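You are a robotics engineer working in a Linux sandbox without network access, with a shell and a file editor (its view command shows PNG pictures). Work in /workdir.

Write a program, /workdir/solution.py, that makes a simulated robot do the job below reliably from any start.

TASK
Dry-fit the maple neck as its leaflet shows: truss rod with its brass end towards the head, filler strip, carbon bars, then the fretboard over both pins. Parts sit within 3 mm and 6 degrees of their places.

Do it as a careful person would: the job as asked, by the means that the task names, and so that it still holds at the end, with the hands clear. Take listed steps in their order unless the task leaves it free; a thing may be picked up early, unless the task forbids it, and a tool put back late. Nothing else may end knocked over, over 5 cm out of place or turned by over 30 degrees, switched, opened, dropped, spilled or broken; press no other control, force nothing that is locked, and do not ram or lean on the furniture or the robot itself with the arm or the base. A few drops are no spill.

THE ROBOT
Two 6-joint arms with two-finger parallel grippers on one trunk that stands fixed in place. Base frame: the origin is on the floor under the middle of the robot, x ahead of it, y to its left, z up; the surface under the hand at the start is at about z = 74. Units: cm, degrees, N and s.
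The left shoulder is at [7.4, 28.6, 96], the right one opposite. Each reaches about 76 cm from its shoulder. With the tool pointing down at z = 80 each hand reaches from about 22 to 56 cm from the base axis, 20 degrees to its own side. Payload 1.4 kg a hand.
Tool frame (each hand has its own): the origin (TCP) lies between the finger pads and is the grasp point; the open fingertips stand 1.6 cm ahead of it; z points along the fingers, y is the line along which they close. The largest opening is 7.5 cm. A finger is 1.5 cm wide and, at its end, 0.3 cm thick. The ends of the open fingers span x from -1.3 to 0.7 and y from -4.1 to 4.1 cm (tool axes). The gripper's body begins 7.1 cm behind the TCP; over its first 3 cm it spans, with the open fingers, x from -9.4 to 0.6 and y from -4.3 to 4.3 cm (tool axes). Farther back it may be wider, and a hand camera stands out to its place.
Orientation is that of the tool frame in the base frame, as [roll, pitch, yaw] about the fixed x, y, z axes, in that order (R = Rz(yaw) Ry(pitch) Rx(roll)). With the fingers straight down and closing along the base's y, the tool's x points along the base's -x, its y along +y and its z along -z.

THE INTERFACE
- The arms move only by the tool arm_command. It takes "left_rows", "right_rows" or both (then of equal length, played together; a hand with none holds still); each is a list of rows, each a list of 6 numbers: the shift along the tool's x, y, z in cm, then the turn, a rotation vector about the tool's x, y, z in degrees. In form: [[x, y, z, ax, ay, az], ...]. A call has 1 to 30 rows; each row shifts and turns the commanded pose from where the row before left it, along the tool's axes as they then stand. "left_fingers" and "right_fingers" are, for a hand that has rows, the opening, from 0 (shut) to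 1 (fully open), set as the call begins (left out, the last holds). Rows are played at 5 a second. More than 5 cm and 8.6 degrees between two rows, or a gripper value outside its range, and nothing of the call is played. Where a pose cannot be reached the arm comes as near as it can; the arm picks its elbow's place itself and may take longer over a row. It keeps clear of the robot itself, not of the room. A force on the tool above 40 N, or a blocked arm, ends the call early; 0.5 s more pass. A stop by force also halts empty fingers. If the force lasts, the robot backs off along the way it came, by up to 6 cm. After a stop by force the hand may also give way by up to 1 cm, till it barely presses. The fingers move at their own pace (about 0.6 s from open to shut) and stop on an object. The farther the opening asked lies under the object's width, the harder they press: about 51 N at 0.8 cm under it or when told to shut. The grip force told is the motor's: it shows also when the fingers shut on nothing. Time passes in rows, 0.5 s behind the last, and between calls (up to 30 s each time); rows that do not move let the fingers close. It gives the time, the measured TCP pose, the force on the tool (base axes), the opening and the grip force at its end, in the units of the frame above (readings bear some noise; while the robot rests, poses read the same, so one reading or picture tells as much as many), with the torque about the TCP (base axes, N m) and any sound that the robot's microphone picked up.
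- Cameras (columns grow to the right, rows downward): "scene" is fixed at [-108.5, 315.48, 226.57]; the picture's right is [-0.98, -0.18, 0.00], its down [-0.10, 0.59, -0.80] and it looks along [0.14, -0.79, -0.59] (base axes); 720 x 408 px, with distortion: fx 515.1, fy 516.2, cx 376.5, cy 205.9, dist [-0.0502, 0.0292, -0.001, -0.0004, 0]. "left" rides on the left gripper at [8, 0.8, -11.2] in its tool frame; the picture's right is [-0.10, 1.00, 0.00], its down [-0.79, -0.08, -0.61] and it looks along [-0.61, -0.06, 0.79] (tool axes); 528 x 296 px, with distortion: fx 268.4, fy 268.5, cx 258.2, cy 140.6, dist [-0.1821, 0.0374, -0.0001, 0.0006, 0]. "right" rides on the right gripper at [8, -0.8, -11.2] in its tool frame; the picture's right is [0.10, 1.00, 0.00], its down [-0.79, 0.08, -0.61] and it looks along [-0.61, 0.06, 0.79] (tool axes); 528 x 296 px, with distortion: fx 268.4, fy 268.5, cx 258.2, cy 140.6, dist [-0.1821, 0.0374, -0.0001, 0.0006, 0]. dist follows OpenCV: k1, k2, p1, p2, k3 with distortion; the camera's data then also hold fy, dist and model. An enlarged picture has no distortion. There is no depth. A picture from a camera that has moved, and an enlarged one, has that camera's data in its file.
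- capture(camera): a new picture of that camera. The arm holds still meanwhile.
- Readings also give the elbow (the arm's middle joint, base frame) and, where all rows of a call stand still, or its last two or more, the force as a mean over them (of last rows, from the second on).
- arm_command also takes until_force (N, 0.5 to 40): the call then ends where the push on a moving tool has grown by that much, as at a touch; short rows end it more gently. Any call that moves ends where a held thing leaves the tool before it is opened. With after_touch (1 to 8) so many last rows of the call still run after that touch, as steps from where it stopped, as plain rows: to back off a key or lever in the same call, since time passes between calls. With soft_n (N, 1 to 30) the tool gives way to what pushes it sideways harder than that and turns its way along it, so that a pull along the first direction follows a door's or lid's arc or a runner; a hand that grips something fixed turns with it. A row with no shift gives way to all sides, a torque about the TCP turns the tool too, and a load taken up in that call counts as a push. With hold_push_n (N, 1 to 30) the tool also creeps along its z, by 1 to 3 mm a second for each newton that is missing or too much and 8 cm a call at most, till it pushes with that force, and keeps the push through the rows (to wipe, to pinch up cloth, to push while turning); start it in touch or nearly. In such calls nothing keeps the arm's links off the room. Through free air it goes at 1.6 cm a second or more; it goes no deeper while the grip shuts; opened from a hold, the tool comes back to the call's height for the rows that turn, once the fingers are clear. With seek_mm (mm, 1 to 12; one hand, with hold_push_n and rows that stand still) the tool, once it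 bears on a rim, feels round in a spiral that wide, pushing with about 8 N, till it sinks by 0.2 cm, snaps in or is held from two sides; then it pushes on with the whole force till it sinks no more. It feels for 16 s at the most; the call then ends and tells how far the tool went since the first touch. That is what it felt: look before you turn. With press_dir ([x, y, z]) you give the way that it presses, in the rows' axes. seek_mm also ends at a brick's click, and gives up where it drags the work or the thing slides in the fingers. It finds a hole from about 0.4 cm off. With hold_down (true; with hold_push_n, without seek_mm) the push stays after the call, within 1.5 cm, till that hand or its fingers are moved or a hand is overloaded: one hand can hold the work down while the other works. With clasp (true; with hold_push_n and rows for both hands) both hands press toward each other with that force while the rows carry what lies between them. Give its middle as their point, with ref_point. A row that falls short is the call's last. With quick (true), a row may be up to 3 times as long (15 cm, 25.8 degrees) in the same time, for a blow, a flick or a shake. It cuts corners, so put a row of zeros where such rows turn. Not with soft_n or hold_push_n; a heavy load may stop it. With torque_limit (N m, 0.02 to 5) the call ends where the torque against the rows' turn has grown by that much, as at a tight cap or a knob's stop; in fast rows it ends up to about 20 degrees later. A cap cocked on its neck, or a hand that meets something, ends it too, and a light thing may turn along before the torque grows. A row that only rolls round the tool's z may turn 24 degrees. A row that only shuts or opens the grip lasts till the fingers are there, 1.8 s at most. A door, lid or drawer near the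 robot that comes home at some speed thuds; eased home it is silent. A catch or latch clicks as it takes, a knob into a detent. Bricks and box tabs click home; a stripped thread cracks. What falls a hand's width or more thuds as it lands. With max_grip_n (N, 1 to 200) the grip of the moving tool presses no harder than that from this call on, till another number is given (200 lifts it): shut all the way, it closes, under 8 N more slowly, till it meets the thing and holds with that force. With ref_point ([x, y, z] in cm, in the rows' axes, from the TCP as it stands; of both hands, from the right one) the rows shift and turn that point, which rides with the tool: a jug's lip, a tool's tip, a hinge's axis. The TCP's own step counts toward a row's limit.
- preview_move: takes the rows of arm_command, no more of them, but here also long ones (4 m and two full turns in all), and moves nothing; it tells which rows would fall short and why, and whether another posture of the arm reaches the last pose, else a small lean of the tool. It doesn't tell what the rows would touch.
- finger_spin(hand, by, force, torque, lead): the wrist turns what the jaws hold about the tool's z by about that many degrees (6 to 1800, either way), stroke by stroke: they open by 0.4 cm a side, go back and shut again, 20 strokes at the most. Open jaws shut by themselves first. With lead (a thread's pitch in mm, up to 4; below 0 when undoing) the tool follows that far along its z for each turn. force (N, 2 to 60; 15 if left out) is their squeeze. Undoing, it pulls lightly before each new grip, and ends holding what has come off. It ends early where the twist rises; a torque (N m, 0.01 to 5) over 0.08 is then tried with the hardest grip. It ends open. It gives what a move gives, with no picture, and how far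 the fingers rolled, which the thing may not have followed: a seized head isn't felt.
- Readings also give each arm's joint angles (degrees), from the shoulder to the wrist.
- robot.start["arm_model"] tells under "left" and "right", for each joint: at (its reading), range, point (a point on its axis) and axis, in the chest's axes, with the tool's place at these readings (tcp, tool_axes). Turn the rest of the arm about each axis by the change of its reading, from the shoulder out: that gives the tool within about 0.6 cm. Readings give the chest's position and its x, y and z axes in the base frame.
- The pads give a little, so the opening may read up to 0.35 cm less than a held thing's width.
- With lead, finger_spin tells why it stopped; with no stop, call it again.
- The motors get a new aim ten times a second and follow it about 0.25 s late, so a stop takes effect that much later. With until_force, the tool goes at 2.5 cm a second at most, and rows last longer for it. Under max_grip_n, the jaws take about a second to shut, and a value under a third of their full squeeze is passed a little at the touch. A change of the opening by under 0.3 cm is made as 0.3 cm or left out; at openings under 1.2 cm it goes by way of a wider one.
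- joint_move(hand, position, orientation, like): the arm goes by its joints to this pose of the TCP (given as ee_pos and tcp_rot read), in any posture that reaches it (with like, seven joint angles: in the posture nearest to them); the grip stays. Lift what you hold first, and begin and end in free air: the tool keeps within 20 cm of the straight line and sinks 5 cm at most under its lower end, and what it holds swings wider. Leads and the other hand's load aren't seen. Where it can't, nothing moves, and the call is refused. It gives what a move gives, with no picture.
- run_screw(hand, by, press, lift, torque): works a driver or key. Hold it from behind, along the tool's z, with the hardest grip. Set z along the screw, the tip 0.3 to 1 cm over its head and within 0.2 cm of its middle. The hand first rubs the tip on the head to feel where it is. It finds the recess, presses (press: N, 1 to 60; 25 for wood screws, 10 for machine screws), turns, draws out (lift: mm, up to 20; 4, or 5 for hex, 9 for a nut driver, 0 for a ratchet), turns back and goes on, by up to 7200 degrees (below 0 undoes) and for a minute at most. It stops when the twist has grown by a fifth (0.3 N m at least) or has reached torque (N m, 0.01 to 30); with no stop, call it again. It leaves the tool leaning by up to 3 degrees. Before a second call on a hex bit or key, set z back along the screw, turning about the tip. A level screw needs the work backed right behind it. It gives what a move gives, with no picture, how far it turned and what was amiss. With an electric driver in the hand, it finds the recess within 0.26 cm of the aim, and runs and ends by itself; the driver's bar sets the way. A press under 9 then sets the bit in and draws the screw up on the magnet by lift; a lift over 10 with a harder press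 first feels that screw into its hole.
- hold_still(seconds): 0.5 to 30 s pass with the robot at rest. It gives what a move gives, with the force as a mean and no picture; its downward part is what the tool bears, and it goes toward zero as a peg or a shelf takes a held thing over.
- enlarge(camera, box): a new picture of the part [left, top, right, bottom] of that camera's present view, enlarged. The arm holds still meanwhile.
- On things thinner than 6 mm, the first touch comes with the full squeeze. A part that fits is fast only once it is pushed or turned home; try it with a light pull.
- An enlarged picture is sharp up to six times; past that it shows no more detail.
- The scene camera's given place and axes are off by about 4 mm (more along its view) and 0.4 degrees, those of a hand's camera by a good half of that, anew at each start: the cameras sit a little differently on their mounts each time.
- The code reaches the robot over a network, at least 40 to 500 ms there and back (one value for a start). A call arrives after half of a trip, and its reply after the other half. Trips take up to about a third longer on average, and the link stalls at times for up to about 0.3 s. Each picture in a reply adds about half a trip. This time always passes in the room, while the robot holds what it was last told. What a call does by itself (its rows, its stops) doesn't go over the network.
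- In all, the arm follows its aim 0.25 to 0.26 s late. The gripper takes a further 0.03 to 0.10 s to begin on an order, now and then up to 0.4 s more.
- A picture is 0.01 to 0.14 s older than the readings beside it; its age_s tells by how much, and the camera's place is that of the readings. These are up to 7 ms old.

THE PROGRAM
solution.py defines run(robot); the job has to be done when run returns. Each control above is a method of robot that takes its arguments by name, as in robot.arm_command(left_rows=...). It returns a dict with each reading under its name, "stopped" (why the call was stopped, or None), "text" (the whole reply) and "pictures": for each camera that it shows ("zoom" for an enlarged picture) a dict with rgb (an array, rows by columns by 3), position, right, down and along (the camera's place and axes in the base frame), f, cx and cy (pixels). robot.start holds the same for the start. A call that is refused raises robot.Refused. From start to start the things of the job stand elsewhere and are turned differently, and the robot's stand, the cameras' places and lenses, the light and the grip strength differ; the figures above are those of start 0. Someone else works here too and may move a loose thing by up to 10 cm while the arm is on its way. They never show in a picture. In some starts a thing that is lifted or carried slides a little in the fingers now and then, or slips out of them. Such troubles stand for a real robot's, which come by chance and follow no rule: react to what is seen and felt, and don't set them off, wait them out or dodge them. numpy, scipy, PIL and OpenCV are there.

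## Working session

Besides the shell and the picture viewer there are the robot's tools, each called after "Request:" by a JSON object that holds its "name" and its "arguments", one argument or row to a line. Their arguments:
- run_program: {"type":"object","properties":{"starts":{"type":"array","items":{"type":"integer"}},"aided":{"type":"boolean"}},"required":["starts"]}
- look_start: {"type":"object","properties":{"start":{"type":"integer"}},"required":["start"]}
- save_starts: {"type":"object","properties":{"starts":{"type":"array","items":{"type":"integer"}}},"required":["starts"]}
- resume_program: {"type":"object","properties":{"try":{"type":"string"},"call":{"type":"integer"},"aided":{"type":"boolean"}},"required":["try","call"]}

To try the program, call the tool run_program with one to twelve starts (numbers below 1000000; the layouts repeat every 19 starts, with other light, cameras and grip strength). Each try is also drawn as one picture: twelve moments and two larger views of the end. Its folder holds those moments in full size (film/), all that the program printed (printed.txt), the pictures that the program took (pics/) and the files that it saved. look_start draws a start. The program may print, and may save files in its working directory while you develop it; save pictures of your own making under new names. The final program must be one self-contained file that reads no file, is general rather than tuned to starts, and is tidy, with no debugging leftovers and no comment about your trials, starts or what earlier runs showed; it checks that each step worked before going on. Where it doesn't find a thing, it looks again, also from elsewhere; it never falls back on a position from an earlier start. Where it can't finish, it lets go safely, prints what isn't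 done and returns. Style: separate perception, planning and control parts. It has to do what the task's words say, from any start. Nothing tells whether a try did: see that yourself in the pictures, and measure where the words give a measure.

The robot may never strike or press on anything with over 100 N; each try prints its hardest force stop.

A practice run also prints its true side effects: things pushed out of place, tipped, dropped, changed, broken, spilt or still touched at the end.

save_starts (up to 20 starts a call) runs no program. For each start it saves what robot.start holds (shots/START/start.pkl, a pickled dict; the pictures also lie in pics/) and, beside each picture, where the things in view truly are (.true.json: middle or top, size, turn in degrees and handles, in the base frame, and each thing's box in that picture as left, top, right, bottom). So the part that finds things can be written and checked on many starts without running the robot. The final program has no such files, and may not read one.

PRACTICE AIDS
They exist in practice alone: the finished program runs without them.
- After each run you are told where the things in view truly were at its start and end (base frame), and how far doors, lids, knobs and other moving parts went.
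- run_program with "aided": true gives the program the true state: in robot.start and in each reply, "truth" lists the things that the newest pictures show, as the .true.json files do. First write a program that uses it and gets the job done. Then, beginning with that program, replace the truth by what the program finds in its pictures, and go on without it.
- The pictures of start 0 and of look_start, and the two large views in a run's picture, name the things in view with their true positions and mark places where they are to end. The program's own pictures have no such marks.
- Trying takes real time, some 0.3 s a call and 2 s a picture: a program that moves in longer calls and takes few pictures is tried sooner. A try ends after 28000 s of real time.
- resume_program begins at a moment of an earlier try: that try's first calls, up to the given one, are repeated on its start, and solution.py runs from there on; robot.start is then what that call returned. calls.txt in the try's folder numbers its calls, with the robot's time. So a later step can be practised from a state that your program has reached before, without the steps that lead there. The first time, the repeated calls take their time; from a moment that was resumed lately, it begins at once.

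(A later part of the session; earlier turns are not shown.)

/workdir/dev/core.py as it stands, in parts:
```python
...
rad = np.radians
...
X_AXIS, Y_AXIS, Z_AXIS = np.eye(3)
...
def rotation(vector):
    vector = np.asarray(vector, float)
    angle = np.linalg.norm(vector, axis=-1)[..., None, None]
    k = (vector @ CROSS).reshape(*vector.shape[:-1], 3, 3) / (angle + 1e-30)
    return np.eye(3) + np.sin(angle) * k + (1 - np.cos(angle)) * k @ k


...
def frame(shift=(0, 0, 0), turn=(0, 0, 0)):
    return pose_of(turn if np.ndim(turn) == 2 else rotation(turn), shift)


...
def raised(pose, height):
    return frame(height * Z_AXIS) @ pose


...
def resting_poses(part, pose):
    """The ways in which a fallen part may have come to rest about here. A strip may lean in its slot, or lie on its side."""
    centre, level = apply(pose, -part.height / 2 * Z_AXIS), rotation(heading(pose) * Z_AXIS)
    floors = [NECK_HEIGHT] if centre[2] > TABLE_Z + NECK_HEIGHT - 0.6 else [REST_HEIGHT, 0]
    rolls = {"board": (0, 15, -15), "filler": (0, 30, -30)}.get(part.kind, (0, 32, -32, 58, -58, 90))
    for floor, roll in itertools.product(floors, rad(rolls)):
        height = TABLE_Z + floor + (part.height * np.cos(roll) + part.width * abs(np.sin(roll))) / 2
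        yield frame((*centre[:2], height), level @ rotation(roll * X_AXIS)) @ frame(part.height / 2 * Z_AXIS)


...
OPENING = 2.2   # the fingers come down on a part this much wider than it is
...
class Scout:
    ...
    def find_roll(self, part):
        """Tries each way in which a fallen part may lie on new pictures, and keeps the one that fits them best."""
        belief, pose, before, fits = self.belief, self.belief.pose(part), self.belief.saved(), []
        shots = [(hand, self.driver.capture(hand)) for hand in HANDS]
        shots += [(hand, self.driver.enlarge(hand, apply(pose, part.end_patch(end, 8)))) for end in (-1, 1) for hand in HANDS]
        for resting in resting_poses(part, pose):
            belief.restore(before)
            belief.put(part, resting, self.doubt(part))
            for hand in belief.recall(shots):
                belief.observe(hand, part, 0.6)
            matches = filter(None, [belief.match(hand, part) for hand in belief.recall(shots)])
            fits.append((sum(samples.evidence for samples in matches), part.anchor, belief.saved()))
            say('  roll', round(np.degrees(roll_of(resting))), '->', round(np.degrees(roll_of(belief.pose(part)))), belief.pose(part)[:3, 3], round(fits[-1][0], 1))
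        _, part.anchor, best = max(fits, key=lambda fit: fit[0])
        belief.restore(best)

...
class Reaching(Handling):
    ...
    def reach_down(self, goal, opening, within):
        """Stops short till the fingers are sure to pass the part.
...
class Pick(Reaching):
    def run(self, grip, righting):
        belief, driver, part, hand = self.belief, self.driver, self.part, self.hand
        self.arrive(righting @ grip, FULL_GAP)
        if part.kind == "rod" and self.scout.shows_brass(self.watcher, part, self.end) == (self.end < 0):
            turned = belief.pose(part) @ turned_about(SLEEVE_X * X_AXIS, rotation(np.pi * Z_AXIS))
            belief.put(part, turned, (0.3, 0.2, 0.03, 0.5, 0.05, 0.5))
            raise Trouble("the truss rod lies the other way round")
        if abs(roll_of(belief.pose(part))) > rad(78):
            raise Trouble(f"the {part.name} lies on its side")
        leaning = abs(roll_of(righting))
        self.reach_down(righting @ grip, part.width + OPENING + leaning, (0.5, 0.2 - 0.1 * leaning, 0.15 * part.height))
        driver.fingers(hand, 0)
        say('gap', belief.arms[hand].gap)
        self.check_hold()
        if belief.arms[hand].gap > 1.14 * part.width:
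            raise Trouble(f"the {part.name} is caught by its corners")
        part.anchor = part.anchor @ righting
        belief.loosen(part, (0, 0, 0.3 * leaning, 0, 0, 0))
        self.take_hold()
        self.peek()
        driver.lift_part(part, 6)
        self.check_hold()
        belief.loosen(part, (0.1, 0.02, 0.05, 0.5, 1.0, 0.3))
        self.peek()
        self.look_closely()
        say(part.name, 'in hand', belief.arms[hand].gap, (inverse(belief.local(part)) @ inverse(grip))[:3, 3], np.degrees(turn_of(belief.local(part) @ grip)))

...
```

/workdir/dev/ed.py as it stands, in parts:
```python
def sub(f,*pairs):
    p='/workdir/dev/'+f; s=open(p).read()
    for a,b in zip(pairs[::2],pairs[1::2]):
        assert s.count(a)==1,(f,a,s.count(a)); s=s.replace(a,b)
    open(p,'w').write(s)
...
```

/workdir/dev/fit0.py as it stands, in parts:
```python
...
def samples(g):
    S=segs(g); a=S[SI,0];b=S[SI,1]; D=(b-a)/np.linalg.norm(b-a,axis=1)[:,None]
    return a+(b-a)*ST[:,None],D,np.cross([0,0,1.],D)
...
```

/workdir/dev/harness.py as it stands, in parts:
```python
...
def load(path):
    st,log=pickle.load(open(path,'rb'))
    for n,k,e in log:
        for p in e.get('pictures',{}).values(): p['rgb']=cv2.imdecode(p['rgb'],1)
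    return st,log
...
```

```bash
cd /workdir/dev && cat > /tmp/e1.py <<'EOF'
from ed import *
sub('c5_find.py',
'''    """The ways in which a fallen part may have come to rest about here. A strip may lean in its slot, or lie on its side."""''',
'''    """The ways in which a fallen part may have come to rest about here, each with a handicap if it is a rare one."""''',
'''.get(part.kind, (0, 32, -32, 58, -58, 90))''','''.get(part.kind, (0, 30, -30, 55, -55, 90))''',
'''        yield frame((*centre[:2], height), level @ rotation(roll * X_AXIS)) @ frame(part.height / 2 * Z_AXIS)''',
'''        resting = frame((*centre[:2], height), level @ rotation(roll * X_AXIS)) @ frame(part.height / 2 * Z_AXIS)
        yield resting, 15 * (floor == 0) + 15 * (roll > rad(80))''')
sub('c8_survey.py',
'for resting in resting_poses(part, pose):','for resting, handicap in resting_poses(part, pose):',
'fits.append((sum(samples.evidence for samples in matches), part.anchor','fits.append((sum(samples.evidence for samples in matches) - handicap, part.anchor')
sub('c9_job.py',
'''        self.reach_down(righting @ grip, part.width + OPENING + leaning, (0.5, 0.2 - 0.1 * leaning, 0.15 * part.height))''',
'''        goal = righting @ raised(grip, -min(0.5 * leaning, 0.2))  # the pads have to get under a leaning strip's corner
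        self.reach_down(goal, part.width + OPENING + leaning, (0.5, 0.2 - 0.1 * leaning, 0.15 * part.height))''')
EOF
PYTHONPATH=.:$PYTHONPATH python3 /tmp/e1.py && cd .. && python3 dev/build.py && cp dev/sol_stub.py solution.py && mkdir -p /tmp/c028 && cp dev/core.py /tmp/c028/
```

```text
(no output)
```

Request:
{"name": "run_program", "arguments": {
  "starts": [31,32,33,34,35,36,37,38,39,40,41,42],
  "aided": true
}}

```text
start 31: the program ran to its end; ended at 384 s after 301 calls; force stops 0; side effects: none; picture: runs/028_start31/film.png
truly, at the start (base frame, cm): truss rod middle [30.3, -17.3, 75.7], turned -91.0 degrees; mahogany filler strip middle [24.3, -17.1, 75.5], turned -91.0 degrees; carbon bar middle [27.3, -17.3, 75.7], turned -91.0 degrees; carbon bar middle [33.3, -18.2, 75.7], turned -91.0 degrees; slotted fretboard middle [55.8, -10.9, 75.5], turned -89.0 degrees; strip rest middle [28.8, -16.9, 74.7], turned -91.0 degrees; tuner bushing middle [26.5, 25.5, 75.6], turned -5.0 degrees; tuner bushing middle [26.5, 28.7, 75.6], turned -22.0 degrees; fretboard rest middle [55.8, -10.9, 74.6], turned -89.0 degrees; tuner bushing middle [26.5, 31.9, 75.6], turned -39.0 degrees; bushing block middle [26.5, 33.5, 74.8], turned -90.0 degrees; slotted bone nut middle [31.8, 33.5, 74.5], turned -86.0 degrees; tuner bushing middle [26.5, 35.1, 75.6], turned -56.0 degrees
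truly, at the end (base frame, cm): slotted fretboard middle [44.0, -10.0, 77.7], turned -90.0 degrees; bushing block middle [26.5, 33.5, 74.8], turned -90.0 degrees; strip rest middle [28.7, -16.9, 74.7], turned -91.0 degrees; gold tuner middle [28.7, 59.8, 76.0], turned -78.0 degrees; fretboard rest middle [55.8, -10.9, 74.6], turned -89.0 degrees; neck rest middle [54.0, 52.6, 75.0], turned -90.0 degrees; fretted mahogany neck middle [54.0, 53.4, 77.3], turned -90.0 degrees; gold tuner middle [28.6, 65.8, 76.0], turned -87.0 degrees
[ 68.5]    colour r 47 [-0.36  1.06]
[ 70.1]    colour l 11 [-0.15  0.44]
[ 75.0]    colour r 10 [-0.08  0.22]
[ 75.0] rod r there True flush True
[148.7]    colour r 44 [ 0.37 -0.41]
[150.6]    colour l 14 [ 0.46 -0.53]
[155.2]    colour r 14 [ 0.44 -0.49]
[155.2] filler r there True flush True
[225.8]    colour r 45 [-0.06  0.16]
[227.6]    colour l 18 [-0.13  0.42]
[232.5]    colour r 18 [-0.17  0.48]
[232.5] bar r there True flush True
[292.1]    colour r 45 [-0.03  0.19]
[293.7]    colour l 18 [-0.13  0.42]
[298.5]    colour r 18 [-0.15  0.46]
[298.5] bar r there True flush True
[377.9] left True [ 0.02 -0.07  0.11  0.02 -0.    0.06  0.03  0.06  0.01]
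real 591 sim 383.6 at 05:39:16

start 32: the program ran to its end; ended at 482 s after 368 calls; force stops 0; side effects: none; picture: runs/028_start32/film.png
truly, at the start (base frame, cm): truss rod middle [36.8, 0.3, 75.7], turned -89.0 degrees; mahogany filler strip middle [30.8, 0.3, 75.5], turned -89.0 degrees; carbon bar middle [33.8, 0.2, 75.7], turned -89.0 degrees; carbon bar middle [39.9, -0.6, 75.7], turned -89.0 degrees; slotted fretboard middle [61.4, -9.4, 75.5], turned -92.0 degrees; strip rest middle [35.3, 0.6, 74.7], turned -89.0 degrees; tuner bushing middle [31.5, 30.5, 75.6], turned -5.0 degrees; tuner bushing middle [31.5, 33.7, 75.6], turned -22.0 degrees; tuner bushing middle [31.5, 36.9, 75.6], turned -39.0 degrees; fretboard rest middle [61.4, -9.4, 74.6], turned -92.0 degrees; bushing block middle [31.5, 38.5, 74.8], turned -90.0 degrees; tuner bushing middle [31.5, 40.1, 75.6], turned -56.0 degrees; slotted bone nut middle [36.8, 38.5, 74.5], turned -86.0 degrees; tuner bushing middle [31.5, 43.3, 75.6], turned -73.0 degrees; tuner bushing middle [31.5, 46.5, 75.6], turned -90.0 degrees
truly, at the end (base frame, cm): truss rod middle [49.0, -6.2, 76.3], turned -90.0 degrees; slotted fretboard middle [49.0, -5.1, 77.7], turned -90.0 degrees; bushing block middle [31.5, 38.5, 74.8], turned -90.0 degrees; strip rest middle [35.1, 0.6, 74.7], turned -88.0 degrees; gold tuner middle [33.7, 64.8, 76.0], turned -78.0 degrees; fretboard rest middle [61.4, -9.4, 74.6], turned -92.0 degrees
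[ 80.8]    colour r 43 [-0.47  1.23]
[ 82.8]    colour l 12 [-0.08  0.26]
[ 88.0]    colour r 7 [-0.07  0.23]
[ 88.0] rod r there True flush True
[181.8]    colour r 41 [ 0.4  -0.46]
[183.8]    colour l 14 [ 0.46 -0.55]
[189.0]    colour r 13 [ 0.43 -0.48]
[189.0] filler r there True flush True
[259.2]    colour r 40 [-0.01  0.24]
[261.2]    colour l 18 [-0.12  0.43]
[266.4]    colour r 18 [-0.13  0.44]
[266.4] bar r there True flush True
[340.5]    colour r 41 [0.   0.25]
[342.5]    colour l 18 [-0.13  0.42]
[347.7]    colour r 18 [-0.13  0.42]
[347.7] bar r there True flush True
[475.6] left True [ 0.06 -0.04  0.08  0.06 -0.01  0.07  0.07  0.02  0.06]
real 761 sim 482.1 at 05:40:44

start 33: the program ran to its end; ended at 376 s after 307 calls; force stops 0; side effects: none; picture: runs/028_start33/film.png
truly, at the start (base frame, cm): truss rod middle [30.5, -7.9, 75.7], turned -97.0 degrees; mahogany filler strip middle [24.6, -7.1, 75.5], turned -97.0 degrees; carbon bar middle [27.6, -7.6, 75.7], turned -97.0 degrees; carbon bar middle [33.4, -9.2, 75.7], turned -97.0 degrees; slotted fretboard middle [56.1, -4.4, 75.5], turned -90.0 degrees; strip rest middle [29.1, -7.4, 74.7], turned -97.0 degrees; fretboard rest middle [56.1, -4.4, 74.6], turned -90.0 degrees; slotted bone nut middle [31.8, 38.5, 74.5], turned -86.0 degrees; bushing block middle [26.5, 38.5, 74.8], turned -90.0 degrees
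truly, at the end (base frame, cm): slotted fretboard middle [44.0, -5.0, 77.7], turned -90.0 degrees; bushing block middle [26.5, 38.5, 74.8], turned -90.0 degrees; strip rest middle [29.1, -7.4, 74.7], turned -97.0 degrees; fretboard rest middle [56.1, -4.4, 74.6], turned -90.0 degrees
[ 51.6] retry rod
[ 75.0]    colour r 46 [-0.28  0.94]
[ 76.7]    colour l 11 [0.05 0.03]
[ 81.4]    colour r 7 [-0.03  0.09]
[ 81.4] rod r there True flush True
[145.4]    colour l 45 [ 0.61 -0.82]
[147.1]    colour r 15 [ 0.44 -0.53]
[151.2]    colour l 15 [ 0.44 -0.59]
[151.2] filler l there True flush True
[218.7]    colour r 44 [ 0.13 -0.02]
[220.4]    colour l 19 [-0.03  0.27]
[225.1]    colour r 19 [-0.1   0.38]
[225.1] bar r there True flush True
[285.9]    colour r 43 [ 0.12 -0.02]
[288.3]    colour l 16 [-0.09  0.36]
[293.0]    colour r 19 [-0.08  0.34]
[293.0] bar r there True flush True
[370.4] left True [ 0.02 -0.03  0.08  0.03 -0.02  0.09  0.03 -0.02  0.1 ]
real 598 sim 375.7 at 05:38:39

start 34: the program ran to its end; ended at 464 s after 348 calls; force stops 0; side effects: none; picture: runs/028_start34/film.png
truly, at the start (base frame, cm): truss rod middle [31.9, -14.9, 75.7], turned -86.0 degrees; mahogany filler strip middle [25.9, -15.3, 75.5], turned -86.0 degrees; carbon bar middle [28.9, -15.2, 75.7], turned -86.0 degrees; carbon bar middle [34.9, -15.6, 75.7], turned -86.0 degrees; slotted fretboard middle [54.6, -18.1, 75.5], turned -88.0 degrees; strip rest middle [30.4, -14.7, 74.7], turned -86.0 degrees; tuner bushing middle [26.5, 25.5, 75.6], turned -5.0 degrees; tuner bushing middle [26.5, 28.7, 75.6], turned -22.0 degrees; fretboard rest middle [54.6, -18.1, 74.6], turned -88.0 degrees; tuner bushing middle [26.5, 31.9, 75.6], turned -39.0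 degrees; bushing block middle [26.5, 33.5, 74.8], turned -90.0 degrees; slotted bone nut middle [31.8, 33.5, 74.5], turned -86.0 degrees; tuner bushing middle [26.5, 35.1, 75.6], turned -56.0 degrees; tuner bushing middle [26.5, 38.3, 75.6], turned -73.0 degrees
truly, at the end (base frame, cm): slotted fretboard middle [44.0, -10.0, 77.7], turned -90.0 degrees; bushing block middle [26.5, 33.5, 74.8], turned -90.0 degrees; strip rest middle [30.1, -14.7, 74.7], turned -86.0 degrees; fretboard rest middle [54.6, -18.1, 74.6], turned -88.0 degrees; neck rest middle [54.0, 52.7, 75.0], turned -90.0 degrees; fretted mahogany neck middle [54.0, 53.5, 77.3], turned -90.0 degrees
[ 62.2] retry rod
[ 96.1]    colour r 48 [-0.44  1.18]
[ 97.9]    colour l 11 [-0.11  0.34]
[102.8]    colour r 9 [-0.07  0.15]
[102.8] rod r there True flush True
[179.5]    colour r 44 [ 0.43 -0.51]
[181.3]    colour l 14 [ 0.47 -0.54]
[187.5]    colour r 15 [ 0.44 -0.48]
[187.5] filler r there True flush True
[251.0] retry bar
[283.7]    colour r 45 [-0.07  0.32]
[285.5]    colour l 19 [-0.13  0.41]
[290.5]    colour r 18 [-0.15  0.47]
[290.5] bar r there True flush True
[356.1]    colour r 45 [-0.08  0.36]
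[358.8]    colour l 17 [-0.12  0.41]
[363.8]    colour r 18 [-0.14  0.44]
[363.8] bar r there True flush True
[458.3] left True [ 0.02 -0.04  0.06  0.02  0.01  0.06  0.03  0.07  0.05]
real 714 sim 464.1 at 05:40:39

start 35: the program ran to its end; ended at 348 s after 335 calls; force stops 0; side effects: none; picture: runs/028_start35/film.png
truly, at the start (base frame, cm): truss rod middle [36.8, -11.9, 75.7], turned -93.0 degrees; mahogany filler strip middle [30.8, -11.5, 75.5], turned -93.0 degrees; carbon bar middle [33.8, -11.8, 75.7], turned -93.0 degrees; carbon bar middle [39.8, -13.0, 75.7], turned -93.0 degrees; slotted fretboard middle [60.1, -13.4, 75.5], turned -92.0 degrees; strip rest middle [35.3, -11.5, 74.7], turned -93.0 degrees; tuner bushing middle [31.5, 30.5, 75.6], turned -5.0 degrees; tuner bushing middle [31.5, 33.7, 75.6], turned -22.0 degrees; tuner bushing middle [31.5, 36.9, 75.6], turned -39.0 degrees; fretboard rest middle [60.1, -13.4, 74.6], turned -92.0 degrees; bushing block middle [31.5, 38.5, 74.8], turned -90.0 degrees; tuner bushing middle [31.5, 40.1, 75.6], turned -56.0 degrees; slotted bone nut middle [36.8, 38.5, 74.5], turned -86.0 degrees
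truly, at the end (base frame, cm): truss rod middle [49.0, -6.1, 76.3], turned -90.0 degrees; slotted fretboard middle [49.0, -5.0, 77.7], turned -90.0 degrees; bushing block middle [31.5, 38.5, 74.8], turned -90.0 degrees; strip rest middle [34.7, -11.5, 74.7], turned -94.0 degrees; fretboard rest middle [60.0, -13.4, 74.6], turned -92.0 degrees
[ 58.2]    colour r 44 [-0.39  1.08]
[ 59.6]    colour l 12 [-0.12  0.34]
[ 64.0]    colour r 9 [-0.09  0.25]
[ 64.0] rod r there True flush True
[124.1]    colour r 41 [ 0.38 -0.51]
[125.6]    colour l 12 [ 0.44 -0.56]
[130.0]    colour r 14 [ 0.44 -0.51]
[130.0] filler r there True flush True
[180.8]    colour r 40 [-0.02  0.08]
[182.7]    colour l 18 [-0.13  0.4 ]
[187.1]    colour r 17 [-0.15  0.48]
[187.1] bar r there True flush True
[239.3]    colour r 41 [0.07 0.04]
[240.8]    colour l 18 [-0.12  0.42]
[245.2]    colour r 17 [-0.13  0.44]
[245.2] bar r there True flush True
[342.7] left True [ 0.02 -0.02  0.08  0.02  0.02  0.07  0.03  0.07  0.05]
real 631 sim 348.1 at 05:38:33

start 36: the program ran to its end; ended at 451 s after 399 calls; force stops 0; side effects: none; picture: runs/028_start36/film.png
truly, at the start (base frame, cm): truss rod middle [41.5, -9.5, 75.7], turned -88.0 degrees; mahogany filler strip middle [35.5, -9.6, 75.5], turned -88.0 degrees; carbon bar middle [38.5, -9.6, 75.7], turned -88.0 degrees; carbon bar middle [44.5, -10.2, 75.7], turned -88.0 degrees; slotted fretboard middle [64.7, -0.4, 75.5], turned -90.0 degrees; strip rest middle [40.0, -9.2, 74.7], turned -88.0 degrees; tuner bushing middle [36.5, 35.5, 75.6], turned -5.0 degrees; tuner bushing middle [36.5, 38.7, 75.6], turned -22.0 degrees; fretboard rest middle [64.7, -0.4, 74.6], turned -90.0 degrees; tuner bushing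 middle [36.5, 41.9, 75.6], turned -39.0 degrees
truly, at the end (base frame, cm): slotted fretboard middle [54.0, 0.0, 77.7], turned -90.0 degrees; bushing block middle [36.5, 43.5, 74.8], turned -90.0 degrees; strip rest middle [39.2, -9.2, 74.7], turned -88.0 degrees
[ 62.5]    colour r 40 [-0.23  0.88]
[ 64.0]    colour l 12 [0.   0.13]
[ 68.5]    colour r 8 [-0.03  0.2 ]
[ 68.5] rod r there True flush True
[121.8]    colour l 35 [ 0.56 -0.8 ]
[123.3]    colour r 12 [ 0.44 -0.54]
[127.8]    colour l 15 [ 0.48 -0.57]
[127.8] filler l there True flush True
[174.4] retry bar
[186.0] retry bar
[215.6]    colour l 35 [ 0.19 -0.07]
[217.2]    colour r 16 [-0.12  0.41]
[221.7]    colour l 19 [-0.11  0.4 ]
[221.7] bar l there True flush True
[274.9]    colour r 38 [ 0.21 -0.31]
[276.4]    colour l 16 [0.02 0.22]
[280.9]    colour r 18 [-0.13  0.43]
[280.9] bar r there True flush True
[360.3] left True [ 2.43 -0.93  0.7   2.45 -0.69  0.39  2.48 -0.45  0.08]
[444.8] left True [-0.01 -0.01  0.04 -0.01 -0.03  0.05 -0.01 -0.04  0.07]
real 756 sim 450.6 at 05:40:39

start 37: the program ran to its end; ended at 754 s after 619 calls; force stops 0; side effects: none; picture: runs/028_start37/film.png
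truly, at the start (base frame, cm): truss rod middle [39.9, -10.4, 75.7], turned -86.0 degrees; mahogany filler strip middle [33.9, -10.8, 75.5], turned -86.0 degrees; carbon bar middle [36.9, -10.7, 75.7], turned -86.0 degrees; carbon bar middle [42.9, -11.0, 75.7], turned -86.0 degrees; slotted fretboard middle [65.9, -14.7, 75.5], turned -87.0 degrees; strip rest middle [38.3, -10.1, 74.7], turned -86.0 degrees; tuner bushing middle [36.5, 25.5, 75.6], turned -5.0 degrees; tuner bushing middle [36.5, 28.7, 75.6], turned -22.0 degrees; tuner bushing middle [36.5, 31.9, 75.6], turned -39.0 degrees; bushing block middle [36.5, 33.5, 74.8], turned -90.0 degrees; tuner bushing middle [36.5, 35.1, 75.6], turned -56.0 degrees; slotted bone nut middle [41.8, 33.5, 74.5], turned -86.0 degrees; fretboard rest middle [65.9, -14.7, 74.6], turned -87.0 degrees; tuner bushing middle [36.5, 38.3, 75.6], turned -73.0 degrees
truly, at the end (base frame, cm): slotted fretboard middle [54.0, -10.0, 77.7], turned -90.0 degrees; bushing block middle [36.5, 33.5, 74.8], turned -90.0 degrees; strip rest middle [37.6, -10.2, 74.7], turned -86.0 degrees
[ 70.3] retry rod
[ 99.8]    colour r 41 [-0.52  1.37]
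[101.6]    colour l 12 [-0.07  0.32]
[108.0]    colour r 8 [-0.06  0.18]
[108.0] rod r there True flush True
[142.1] TROUBLE the right arm did not finish a move: stopped in row 3 (right hand): the held thing left the tool; the commanded pose is now the measured one
[196.3] TROUBLE the filler strip was not found
[305.9]    colour r 40 [ 0.32 -0.29]
[307.7]    colour l 13 [ 0.46 -0.58]
[314.0]    colour r 14 [ 0.46 -0.52]
[314.0] filler r there True flush True
[380.1]    colour r 39 [-0.11  0.4 ]
[381.9]    colour l 17 [-0.13  0.41]
[388.3]    colour r 17 [-0.15  0.45]
[388.3] bar r there True flush True
[453.7]    colour r 41 [-0.11  0.38]
[455.5]    colour l 16 [-0.12  0.39]
[461.9]    colour r 17 [-0.13  0.4 ]
[461.9] bar r there True flush True
[511.8] TROUBLE the fretboard is no longer where it was
[571.3] TROUBLE the right arm was held back
[592.0] TROUBLE the fretboard is no longer where it was
[676.9] left True [ 2.14 -0.52  0.11  2.13 -0.62  0.38  2.12 -0.72  0.66]
[746.6] left True [-0.01  0.02  0.11 -0.01  0.02  0.08 -0.01  0.02  0.05]
real 1061 sim 753.5 at 05:46:27

start 38: the program ran to its end; ended at 413 s after 311 calls; force stops 0; side effects: none; picture: runs/028_start38/film.png
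truly, at the start (base frame, cm): truss rod middle [30.7, -10.5, 75.7], turned -96.0 degrees; mahogany filler strip middle [24.7, -9.8, 75.5], turned -96.0 degrees; carbon bar middle [27.7, -10.3, 75.7], turned -96.0 degrees; carbon bar middle [33.6, -11.7, 75.7], turned -96.0 degrees; slotted fretboard middle [56.1, 0.8, 75.5], turned -87.0 degrees; strip rest middle [29.2, -10.0, 74.7], turned -96.0 degrees; fretboard rest middle [56.1, 0.8, 74.6], turned -87.0 degrees; slotted bone nut middle [31.8, 43.5, 74.5], turned -86.0 degrees; bushing block middle [26.5, 43.5, 74.8], turned -90.0 degrees; neck leaflet middle [72.6, -6.2, 87.3], turned -90.0 degrees
truly, at the end (base frame, cm): slotted fretboard middle [44.0, 0.0, 77.7], turned -90.0 degrees; bushing block middle [26.5, 43.5, 74.8], turned -90.0 degrees; strip rest middle [29.1, -10.0, 74.7], turned -96.0 degrees; fretboard rest middle [56.0, 0.7, 74.6], turned -87.0 degrees
[ 72.2]    colour r 45 [-0.69  1.66]
[ 74.1]    colour l 15 [-0.07  0.15]
[ 79.1]    colour r 8 [-0.1   0.25]
[ 79.1] rod r there True flush True
[140.3] TROUBLE the right arm did not finish a move: stopped in row 13 (right hand): the held thing left the tool; the commanded pose is now the measured one
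[151.8]    colour r 53 [ 0.34 -0.55]
[154.9]    colour l 15 [ 0.47 -0.58]
[158.5]    colour r 13 [ 0.45 -0.51]
[158.5] filler r there True flush True
[224.8]    colour l 42 [-0.05  0.24]
[227.1]    colour r 17 [-0.13  0.45]
[231.9]    colour l 19 [-0.12  0.43]
[231.9] bar l there True flush True
[301.8]    colour r 42 [0.14 0.03]
[304.1]    colour l 18 [-0.12  0.4 ]
[309.1]    colour r 17 [-0.16  0.44]
[309.1] bar r there True flush True
[407.3] left True [0.03 0.05 0.07 0.03 0.05 0.05 0.03 0.06 0.04]
real 621 sim 412.9 at 05:39:46

start 39: the program ran to its end; ended at 542 s after 393 calls; force stops 0; side effects: none; picture: runs/028_start39/film.png
truly, at the start (base frame, cm): truss rod middle [31.2, -19.8, 75.7], turned -137.0 degrees; mahogany filler strip middle [27.1, -15.4, 75.5], turned -137.0 degrees; carbon bar middle [29.1, -17.7, 75.7], turned -137.0 degrees; carbon bar middle [32.6, -22.6, 75.7], turned -137.0 degrees; slotted fretboard middle [44.4, -41.7, 75.5], turned -135.0 degrees; strip rest middle [30.4, -18.5, 74.7], turned -137.0 degrees; fretboard rest middle [44.4, -41.7, 74.6], turned -135.0 degrees; tuner bushing middle [50.9, 6.4, 75.6], turned -50.0 degrees; tuner bushing middle [53.2, 8.6, 75.6], turned -67.0 degrees; tuner bushing middle [55.4, 10.9, 75.6], turned -84.0 degrees; neck leaflet middle [57.5, -50.6, 87.3], turned -134.0 degrees; bushing block middle [56.6, 12.0, 74.8], turned -135.0 degrees; tuner bushing middle [57.7, 13.2, 75.6], turned -101.0 degrees; tuner bushing middle [60.0, 15.4, 75.6], turned -118.0 degrees
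truly, at the end (base frame, cm): slotted fretboard middle [38.2, -31.1, 77.7], turned -135.0 degrees; strip rest middle [30.3, -18.4, 74.7], turned -137.0 degrees; fretboard rest middle [44.4, -41.7, 74.6], turned -135.0 degrees; tuner bushing middle [50.9, 6.4, 75.6], turned -50.0 degrees; neck leaflet middle [57.5, -50.6, 87.3], turned -134.0 degrees; tuner bushing middle [53.2, 8.6, 75.6], turned -67.0 degrees; tuner bushing middle [55.4, 10.9, 75.6], turned -84.0 degrees; tuner bushing middle [57.7, 13.2, 75.6], turned -101.0 degrees; bushing block middle [56.6, 12.0, 74.8], turned -135.0 degrees; tuner bushing middle [60.0, 15.4, 75.6], turned -118.0 degrees; tuner bushing middle [62.2, 17.7, 75.6], turned -135.0 degrees
[ 91.7]    colour r 47 [-0.45  1.24]
[ 94.0]    colour l 11 [-0.04  0.11]
[ 98.9]    colour r 11 [-0.11  0.33]
[ 98.9] rod r there True flush True
[174.7]    colour r 45 [ 0.4 -0.4]
[176.4]    colour l 14 [ 0.44 -0.53]
[181.3]    colour r 20 [ 0.41 -0.44]
[181.3] filler r there True flush True
[253.7]    colour r 45 [-0.06  0.3 ]
[255.5]    colour l 18 [-0.12  0.35]
[260.8]    colour r 15 [-0.16  0.48]
[260.8] bar r there True flush True
[337.1]    colour r 46 [-0.07  0.32]
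[338.8]    colour l 18 [-0.11  0.37]
[344.1]    colour r 16 [-0.12  0.42]
[344.1] bar r there True flush True
[372.2] TROUBLE the right arm did not finish a move: stopped in row 7 (right hand): the held thing left the tool; the commanded pose is now the measured one
[421.0] TROUBLE the right arm did not finish a move: stopped in row 9 (right hand): the held thing left the tool; the commanded pose is now the measured one
[533.0] left True [ 0.01  0.03  0.07  0.01  0.01  0.06  0.   -0.01  0.05]
real 779 sim 542.1 at 05:42:20

start 40: the program ran to its end; ended at 494 s after 369 calls; force stops 0; side effects: none; picture: runs/028_start40/film.png
truly, at the start (base frame, cm): truss rod middle [35.5, -12.4, 75.7], turned -91.0 degrees; mahogany filler strip middle [29.5, -12.2, 75.5], turned -91.0 degrees; carbon bar middle [32.5, -12.4, 75.7], turned -91.0 degrees; carbon bar middle [38.5, -13.2, 75.7], turned -91.0 degrees; slotted fretboard middle [59.7, -13.9, 75.5], turned -92.0 degrees; strip rest middle [34.0, -12.0, 74.7], turned -91.0 degrees; tuner bushing middle [31.5, 25.5, 75.6], turned -5.0 degrees; tuner bushing middle [31.5, 28.7, 75.6], turned -22.0 degrees; tuner bushing middle [31.5, 31.9, 75.6], turned -39.0 degrees; bushing block middle [31.5, 33.5, 74.8], turned -90.0 degrees; tuner bushing middle [31.5, 35.1, 75.6], turned -56.0 degrees; slotted bone nut middle [36.8, 33.5, 74.5], turned -86.0 degrees; fretboard rest middle [59.7, -13.9, 74.6], turned -92.0 degrees; tuner bushing middle [31.5, 38.3, 75.6], turned -73.0 degrees
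truly, at the end (base frame, cm): slotted fretboard middle [49.0, -10.0, 77.7], turned -90.0 degrees; bushing block middle [31.5, 33.5, 74.8], turned -90.0 degrees; strip rest middle [33.5, -12.0, 74.7], turned -91.0 degrees; gold tuner middle [33.6, 48.5, 76.0], turned -90.0 degrees; gold tuner middle [33.6, 54.4, 76.0], turned -95.0 degrees; gold tuner middle [33.7, 59.8, 76.0], turned -78.0 degrees; fretboard rest middle [59.7, -13.9, 74.6], turned -92.0 degrees; gold tuner middle [33.6, 65.8, 76.0], turned -87.0 degrees
[ 75.5]    colour r 44 [-0.38  1.13]
[ 77.9]    colour l 11 [-0.1   0.35]
[ 83.1]    colour r 9 [-0.07  0.19]
[ 83.1] rod r there True flush True
[180.0]    colour r 42 [ 0.39 -0.48]
[181.9]    colour l 14 [ 0.45 -0.52]
[186.9]    colour r 14 [ 0.44 -0.5 ]
[186.9] filler r there True flush True
[253.4] retry bar
[286.0]    colour r 41 [-0.03  0.11]
[288.0]    colour l 18 [-0.13  0.43]
[293.2]    colour r 17 [-0.15  0.46]
[293.2] bar r there True flush True
[348.2] retry bar
[377.4]    colour r 42 [-0.02  0.14]
[379.4]    colour l 18 [-0.12  0.43]
[384.3]    colour r 18 [-0.14  0.45]
[384.3] bar r there True flush True
[486.8] left True [-0.   -0.02  0.11 -0.   -0.01  0.07 -0.    0.01  0.02]
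real 737 sim 493.5 at 05:41:04

start 41: the program ran to its end; ended at 648 s after 494 calls; force stops 0; side effects: none; picture: runs/028_start41/film.png
truly, at the start (base frame, cm): truss rod middle [34.9, -8.9, 75.7], turned -95.0 degrees; mahogany filler strip middle [29.0, -8.3, 75.5], turned -95.0 degrees; carbon bar middle [32.0, -8.7, 75.7], turned -95.0 degrees; carbon bar middle [37.8, -10.1, 75.7], turned -95.0 degrees; slotted fretboard middle [59.4, -8.1, 75.5], turned -90.0 degrees; strip rest middle [33.5, -8.4, 74.7], turned -95.0 degrees; tuner bushing middle [31.5, 30.5, 75.6], turned -5.0 degrees; tuner bushing middle [31.5, 33.7, 75.6], turned -22.0 degrees; tuner bushing middle [31.5, 36.9, 75.6], turned -39.0 degrees; bushing block middle [31.5, 38.5, 74.8], turned -90.0 degrees; tuner bushing middle [31.5, 40.1, 75.6], turned -56.0 degrees; slotted bone nut middle [36.8, 38.5, 74.5], turned -86.0 degrees; fretboard rest middle [59.4, -8.1, 74.6], turned -90.0 degrees; tuner bushing middle [31.5, 43.3, 75.6], turned -73.0 degrees
truly, at the end (base frame, cm): truss rod middle [49.0, -6.1, 76.3], turned -90.0 degrees; slotted fretboard middle [49.0, -5.0, 77.7], turned -90.0 degrees; bushing block middle [31.5, 38.5, 74.8], turned -90.0 degrees; strip rest middle [33.1, -8.4, 74.7], turned -95.0 degrees; fretboard rest middle [59.3, -8.1, 74.6], turned -90.0 degrees
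[ 91.0]    colour r 41 [-0.31  0.9 ]
[ 93.0]    colour l 12 [0.1  0.04]
[ 98.4]    colour r 9 [-0.05  0.16]
[ 98.4] rod r there True flush True
[185.0] retry filler
[225.8]    colour r 40 [ 0.43 -0.62]
[227.9]    colour l 12 [ 0.55 -0.7 ]
[233.3]    colour r 14 [ 0.44 -0.52]
[233.3] filler r there True flush True
[301.9]    colour r 38 [ 0.11 -0.12]
[304.4]    colour l 18 [0.   0.26]
[309.7]    colour r 17 [-0.12  0.41]
[309.7] bar r there True flush True
[370.7] retry bar
[403.4]    colour r 40 [ 0.05 -0.11]
[405.4]    colour l 18 [-0.04  0.29]
[410.8]    colour r 18 [-0.12  0.4 ]
[410.8] bar r there True flush True
[519.0] left True [ 2.22 -0.91  0.11  2.23 -0.75  0.39  2.24 -0.59  0.68]
[542.5] TROUBLE the right arm did not finish a move: stopped in row 10 (right hand): the held thing left the tool; the commanded pose is now the measured one
[641.5] left True [-0.02  0.02  0.1  -0.01  0.05  0.06 -0.01  0.08  0.02]
real 905 sim 648.0 at 05:44:30

start 42: the program ran to its end; ended at 491 s after 396 calls; force stops 0; side effects: none; picture: runs/028_start42/film.png
truly, at the start (base frame, cm): truss rod middle [39.5, -3.1, 75.7], turned -40.0 degrees; mahogany filler strip middle [35.6, -7.7, 75.5], turned -40.0 degrees; carbon bar middle [37.6, -5.5, 75.7], turned -40.0 degrees; carbon bar middle [42.0, -1.4, 75.7], turned -40.0 degrees; slotted fretboard middle [46.4, 25.8, 75.5], turned -48.0 degrees; fretboard rest middle [46.4, 25.8, 74.6], turned -48.0 degrees; strip rest middle [38.2, -4.1, 74.7], turned -40.0 degrees; neck leaflet middle [61.3, 33.3, 87.3], turned -44.0 degrees
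truly, at the end (base frame, cm): slotted fretboard middle [38.2, 16.9, 77.7], turned -45.0 degrees; fretboard rest middle [46.4, 25.8, 74.6], turned -48.0 degrees; strip rest middle [38.2, -4.1, 74.7], turned -40.0 degrees; neck leaflet middle [61.3, 33.3, 87.3], turned -44.0 degrees; bushing block middle [-4.9, 35.4, 74.8], turned -45.0 degrees
[ 66.1]    colour l 41 [-0.73  1.71]
[ 67.8]    colour r 6 [-0.07  0.14]
[ 72.1]    colour l 16 [-0.44  1.23]
[ 72.1] rod l there True flush True
[136.3]    colour l 42 [ 0.47 -0.62]
[137.9]    colour r 15 [ 0.44 -0.52]
[142.4]    colour l 17 [ 0.4 -0.4]
[142.4] filler l there True flush True
[205.7]    colour l 42 [-0.01  0.14]
[207.2]    colour r 19 [-0.13  0.44]
[212.9] bar l there True flush True
[266.4]    colour l 42 [0.01 0.1 ]
[268.1]    colour r 18 [-0.13  0.42]
[273.0] bar l there True flush True
[338.1] retry board
[370.4] retry board
[399.2] retry board
[436.9] retry board
[439.4] TROUBLE the fretboard did not go over its pins
[484.7] left True [ 0.04 -0.05  0.07  0.04 -0.05  0.09  0.04 -0.05  0.1 ]
real 854 sim 491.4 at 05:42:16
```

```bash
cd /workdir && cat dev/tr.py dev/sh.py dev/raw.py; ls runs/028_start37
```

```text
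import sys,pickle
st,log=pickle.load(open(f'/workdir/runs/{sys.argv[1]}/rec.pkl','rb'))
last={}
for i,(n,k,e) in enumerate(log):
    for t in e.get('truth',[]):
        nm=t['name']
        if not any(w in nm for w in sys.argv[2:]): continue
        key=(tuple(t['centre']),t['yaw'],t['tilt'],tuple(t['foot_top_z']))
        if key not in last.setdefault(nm,[])[-3:]: print(i+1,e.get('clock'),nm,*key)
        last[nm].append(key)
import sys,cv2; sys.path.insert(0,'/workdir/dev')
from dbg import sheet
d=sys.argv[1]; d=d if d.startswith('v/') else f'runs/{d}/dbg'
ns=[]
for a in sys.argv[2:]:
    if '-' in a: x,y=a.split('-'); ns+=list(range(int(x),int(y)+1))
    else: ns.append(int(a))
ims=[cv2.imread(f'/workdir/{d}/{n:03d}.jpg') for n in ns]
sheet([i for i in ims if i is not None],2 if len(ns)<=4 else 3,'/workdir/v/s.png')
"""raw pictures by debug number: raw.py RUN n n n"""
import sys; sys.path.insert(0,'/workdir/dev')
import pickle,cv2,numpy as np
from dbg import sheet
ims=[]
for a in sys.argv[1:]:
    if '_' in a:
        st,log=pickle.load(open(f'/workdir/runs/{a}/rec.pkl','rb')); P=[list(e['pictures'].values())[0] for n,k,e in log if n in('capture','enlarge')]; continue
    im=cv2.imdecode(P[int(a)-1]['rgb'],1)[::-1,::-1,::-1].copy(); cv2.putText(im,a,(4,14),0,.5,(0,255,255)); ims.append(im)
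sheet(ims,2 if len(ims)<=4 else 3,'/workdir/v/s.png')
calls.txt
dbg
film
film.png
log.txt
pics
printed.txt
rec.pkl
solution.py
```

```bash
cd /workdir && cat > dev/fin.py <<'EOF'
"""last true pose of each strip in the neck's frame: fin.py RUNPREFIX"""
import sys,pickle,glob,numpy as np
for d in sorted(glob.glob(f'/workdir/runs/{sys.argv[1]}_*')):
    try: st,log=pickle.load(open(d+'/rec.pkl','rb'))
    except Exception as e: print(d,e); continue
    T=[e.get('truth',[]) for n,k,e in log]
    B=[t for x in T for t in x if t['name']=='slotted fretboard']
    if not B: continue
    b=B[-1]; c=np.array(b['centre']); a=np.radians(b['yaw']); R=np.array([[np.cos(a),np.sin(a)],[-np.sin(a),np.cos(a)]])
    out={}
    for x in T:
        for t in x:
            if t['name'] in('truss rod','mahogany filler strip','carbon bar'):
                p=R@(np.array(t['centre'][:2])-c[:2])
                if abs(p[1])<3: out[t['name'][-3:]+('' if t['name']!='carbon bar' else '+-'[int(p[1]<0)])]=f"({p[0]:.1f},{p[1]:.1f},{t['centre'][2]}) t{t['tilt']}"
    print(d[-8:],b['centre'],out)
EOF
python3 dev/fin.py 028; python3 dev/tr.py 028_start37 filler | head -40; grep -n -E "^\[" runs/028_start37/log.txt | awk -F'[][]' '$2>130 && $2<260' | cut -c1-200
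```

```text
_start31 [44.0, -10.0, 77.7] {'rod': '(1.1,-0.0,76.3) t0', 'rip': '(-0.2,0.0,77.1) t0', 'bar+': '(0.0,1.4,76.9) t0', 'bar-': '(-0.0,-1.4,76.9) t0'}
_start32 [49.0, -5.1, 77.7] {'rod': '(1.1,-0.0,76.3) t0', 'rip': '(-0.3,0.0,77.1) t0', 'bar+': '(-0.2,1.4,76.9) t0', 'bar-': '(-0.1,-1.4,76.9) t0'}
_start33 [44.0, -5.0, 77.7] {'rod': '(1.2,-0.0,76.3) t0', 'rip': '(0.0,0.0,77.1) t0', 'bar+': '(0.0,1.4,76.9) t0', 'bar-': '(-0.1,-1.3,76.9) t0'}
_start34 [44.0, -10.0, 77.7] {'rod': '(1.1,-0.0,76.3) t0', 'rip': '(-0.1,0.0,77.1) t0', 'bar+': '(-0.1,1.4,76.9) t0', 'bar-': '(-0.1,-1.4,76.9) t0'}
_start35 [49.0, -5.0, 77.7] {'rod': '(1.1,-0.0,76.3) t0', 'rip': '(-0.1,0.0,77.1) t0', 'bar+': '(0.0,1.4,76.9) t0', 'bar-': '(-0.0,-1.4,76.9) t0'}
_start36 [54.0, 0.0, 77.7] {'rod': '(1.1,-0.0,76.3) t0', 'rip': '(-0.1,0.0,77.1) t0', 'bar+': '(0.1,1.4,76.9) t0', 'bar-': '(-0.1,-1.3,76.9) t0'}
_start37 [54.0, -10.0, 77.7] {'rod': '(1.1,-0.0,76.3) t0', 'rip': '(0.0,0.0,77.1) t0', 'bar+': '(-0.1,1.4,76.9) t0', 'bar-': '(-0.1,-1.4,76.9) t0'}
_start38 [44.0, 0.0, 77.7] {'rod': '(1.1,-0.0,76.3) t0', 'rip': '(0.3,-0.0,77.1) t0', 'bar+': '(0.1,1.4,76.9) t0', 'bar-': '(-0.1,-1.4,76.9) t0'}
_start39 [38.2, -31.1, 77.7] {'rod': '(1.1,-0.0,76.3) t0', 'rip': '(-0.1,0.1,77.1) t0', 'bar+': '(-0.1,1.3,76.9) t0', 'bar-': '(-0.0,-1.4,76.9) t0'}
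_start40 [49.0, -10.0, 77.7] {'rod': '(1.1,-0.0,76.3) t0', 'rip': '(0.0,0.0,77.1) t0', 'bar+': '(0.0,1.3,76.9) t0', 'bar-': '(-0.1,-1.3,76.9) t0'}
_start41 [49.0, -5.0, 77.7] {'rod': '(1.1,-0.0,76.3) t0', 'rip': '(-0.1,0.0,77.1) t0', 'bar+': '(-0.1,1.4,76.9) t0', 'bar-': '(-0.1,-1.3,76.9) t0'}
_start42 [38.2, 16.9, 77.7] {'rod': '(1.0,-0.0,76.3) t0', 'rip': '(-0.1,0.0,77.1) t0', 'bar+': '(0.0,1.4,76.9) t0', 'bar-': '(0.1,-1.3,76.9) t0'}
1 2.3 mahogany filler strip (33.9, -10.8, 75.5) -86.0 0 (75.2, 75.8)
31 44.6 mahogany filler strip (33.8, -10.8, 75.5) -86.0 0 (75.2, 75.8)
33 47.7 mahogany filler strip (33.7, -10.8, 75.5) -86.0 0 (75.2, 75.8)
106 139.1 mahogany filler strip (33.7, -10.8, 75.5) -86.0 1 (75.2, 75.8)
108 141.2 mahogany filler strip (33.6, -10.8, 75.5) -86.0 0 (75.2, 75.8)
226 261.6 mahogany filler strip (33.5, -10.8, 75.5) -86.0 1 (75.2, 75.8)
228 264.6 mahogany filler strip (33.7, -10.7, 81.4) -86.0 1 (81.1, 81.8)
233 269.1 mahogany filler strip (54.0, -10.2, 82.2) -89.0 2 (81.5, 82.8)
238 275.4 mahogany filler strip (54.0, -10.8, 78.6) -90.0 2 (78.1, 79.1)
241 278.7 mahogany filler strip (54.0, -10.2, 78.9) -89.0 2 (78.4, 79.4)
244 280.9 mahogany filler strip (53.9, -10.3, 78.3) -90.0 3 (77.4, 79.3)
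247 283.2 mahogany filler strip (53.9, -10.2, 78.3) -89.0 2 (77.6, 79.1)
250 285.3 mahogany filler strip (54.1, -10.4, 78.4) -90.0 2 (77.9, 79.0)
253 291.4 mahogany filler strip (54.1, -10.5, 78.1) -90.0 3 (77.0, 79.3)
256 293.6 mahogany filler strip (54.0, -9.9, 77.8) -90.0 2 (76.8, 78.8)
259 295.9 mahogany filler strip (54.0, -9.8, 77.4) -90.0 2 (76.8, 78.0)
262 297.9 mahogany filler strip (54.1, -10.0, 77.4) -90.0 2 (77.0, 77.8)
266 301.4 mahogany filler strip (54.0, -10.0, 77.1) -90.0 0 (76.8, 77.4)
132:[132.4] grasp miss [-0.33  0.25  1.69]
135:[134.8] grasp miss [-0.21  0.18  0.19]
138:[137.3] grasp miss [-0.16  0.04  0.1 ]
139:[139.1] gap 0.43
142:[142.1] TROUBLE the right arm did not finish a move: stopped in row 3 (right hand): the held thing left the tool; the commanded pose is now the measured one
150:[160.3] candidates [(24.1, array([35.1, -9.6, 75.8])), (-50.1, array([ 31.3, -31.3,  75.8]))]
157:[160.3]   roll 0 -> 18 [34.92 -9.6  75.9 ] 44.1
158:[160.3]   roll 30 -> 24 [34.93 -9.63 75.8 ] 45.5
159:[160.3]   roll -30 -> -6 [34.81 -9.57 76.16] 57.3
160:[160.3]   roll 0 -> 17 [35.41 -9.39 74.55] 27.6
161:[160.3]   roll 30 -> 37 [35.32 -9.78 74.86] 20.2
162:[160.3]   roll -30 -> -2 [35.21 -8.74 74.94] 44.2
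167:[160.3] ends [{0}, {0, 3}]
172:[160.3]   roll 0 -> 8 [ 31.41 -30.99  75.84] 27.8
173:[160.3]   roll 30 -> 18 [ 30.89 -31.57  75.68] 7.0
174:[160.3]   roll -30 -> -23 [ 31.32 -30.94  76.01] 22.8
175:[160.3]   roll 0 -> 8 [ 31.74 -31.98  74.64] 15.3
176:[160.3]   roll 30 -> 20 [ 31.15 -31.16  74.6 ] -8.0
177:[160.3]   roll -30 -> -23 [ 31.78 -32.39  74.48] 4.9
181:[160.3] ends [set(), set()]
186:[173.2] candidates []
191:[179.7] candidates [(25.6, array([34.9, -9.7, 75.8])), (-41.1, array([ 30.6, -29.4,  75.8]))]
198:[179.7]   roll 0 -> 18 [34.95 -9.54 75.84] 34.5
199:[179.7]   roll 30 -> 27 [34.87 -9.55 75.89] 34.1
200:[179.7]   roll -30 -> -31 [ 34.24 -10.26  76.4 ] 44.7
201:[179.7]   roll 0 -> 2 [35.52 -9.07 74.49] 55.2
202:[179.7]   roll 30 -> 34 [ 35.46 -10.4   74.92] 26.2
203:[179.7]   roll -30 -> -28 [35.12 -9.84 74.53] 23.8
208:[179.7] ends [{3}, {1}]
215:[179.7]   roll 0 -> 15 [ 31.17 -29.39  75.75] 42.3
216:[179.7]   roll 30 -> 21 [ 30.49 -29.78  75.97] 7.1
217:[179.7]   roll -30 -> -18 [ 31.26 -29.33  75.36] 13.9
218:[179.7]   roll 0 -> 15 [ 31.6  -29.63  74.54] 36.3
219:[179.7]   roll 30 -> 22 [ 30.82 -29.93  74.97] -10.8
220:[179.7]   roll -30 -> -16 [ 31.8  -29.54  73.81] -2.8
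225:[179.7] ends [{1}, set()]
230:[196.3] candidates []
231:[196.3] TROUBLE the filler strip was not found
238:[211.4] candidates [(22.6, array([35.2, -9.7, 75.8])), (-53.2, array([ 31.2, -31.3,  75.8]))]
245:[211.4]   roll 0 -> 19 [34.86 -9.57 76.08] 37.1
246:[211.4]   roll 30 -> 23 [34.93 -9.63 75.79] 47.2
247:[211.4]   roll -30 -> -41 [35.34 -9.59 75.86] 18.6
248:[211.4]   roll 0 -> 18 [35.49 -9.93 74.54] 33.6
249:[211.4]   roll 30 -> 38 [ 35.38 -10.32  74.87] 18.1
250:[211.4]   roll -30 -> -44 [35.8  -9.87 74.68] 9.1
255:[211.4] ends [set(), set()]
260:[211.4]   roll 0 -> 8 [ 31.4  -31.08  75.77] 25.3
261:[211.4]   roll 30 -> 19 [ 30.85 -31.13  75.71] 7.5
262:[211.4]   roll -30 -> -23 [ 31.37 -31.    75.82] 21.6
263:[211.4]   roll 0 -> 8 [ 31.14 -32.04  74.6 ] -6.5
264:[211.4]   roll 30 -> 19 [ 31.12 -31.96  74.7 ] -6.5
265:[211.4]   roll -30 -> -20 [ 31.73 -32.12  74.56] 3.0
268:[211.4] ends [set(), set()]
273:[224.1] candidates []
278:[230.9] candidates [(24.8, array([34.8, -9.6, 75.8])), (-41.0, array([ 30.8, -30.2,  75.8]))]
285:[230.9]   roll 0 -> 17 [34.97 -9.55 75.8 ] 47.6
286:[230.9]   roll 30 -> 28 [34.86 -9.6  75.86] 41.9
287:[230.9]   roll -30 -> -30 [ 34.35 -10.34  76.19] 46.1
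288:[230.9]   roll 0 -> 2 [35.5  -9.1  74.55] 56.0
289:[230.9]   roll 30 -> 40 [35.29 -9.28 74.98] 21.3
290:[230.9]   roll -30 -> -28 [35.01 -9.21 74.61] 26.2
295:[230.9] ends [{3}, set()]
296:[230.9] filler strip right [35.5  -9.11 74.57] grip [ 0.78 -0.    1.43] [ 0. 25.  0.]
307:[247.9]   roll 0 -> 3 [34.98 -9.74 75.76] 49.1
308:[247.9]   roll 30 -> 25 [34.97 -9.74 75.76] 12.6
309:[247.9]   roll -30 -> -21 [34.91 -9.18 76.46] 17.1
310:[247.9]   roll 0 -> 2 [35.7  -9.9  74.69] 25.0
311:[247.9]   roll 30 -> 18 [35.66 -9.9  74.73] 8.1
312:[247.9]   roll -30 -> -28 [35.04 -9.87 74.99] 0.5
316:[247.9] see [2, 2, 3]
319:[254.6] grasp miss [-0.02 -0.36  1.32]
322:[257.3] grasp miss [-0.07 -0.13  1.43]
325:[259.7] grasp miss [-0.07 -0.09 -0.07]
```

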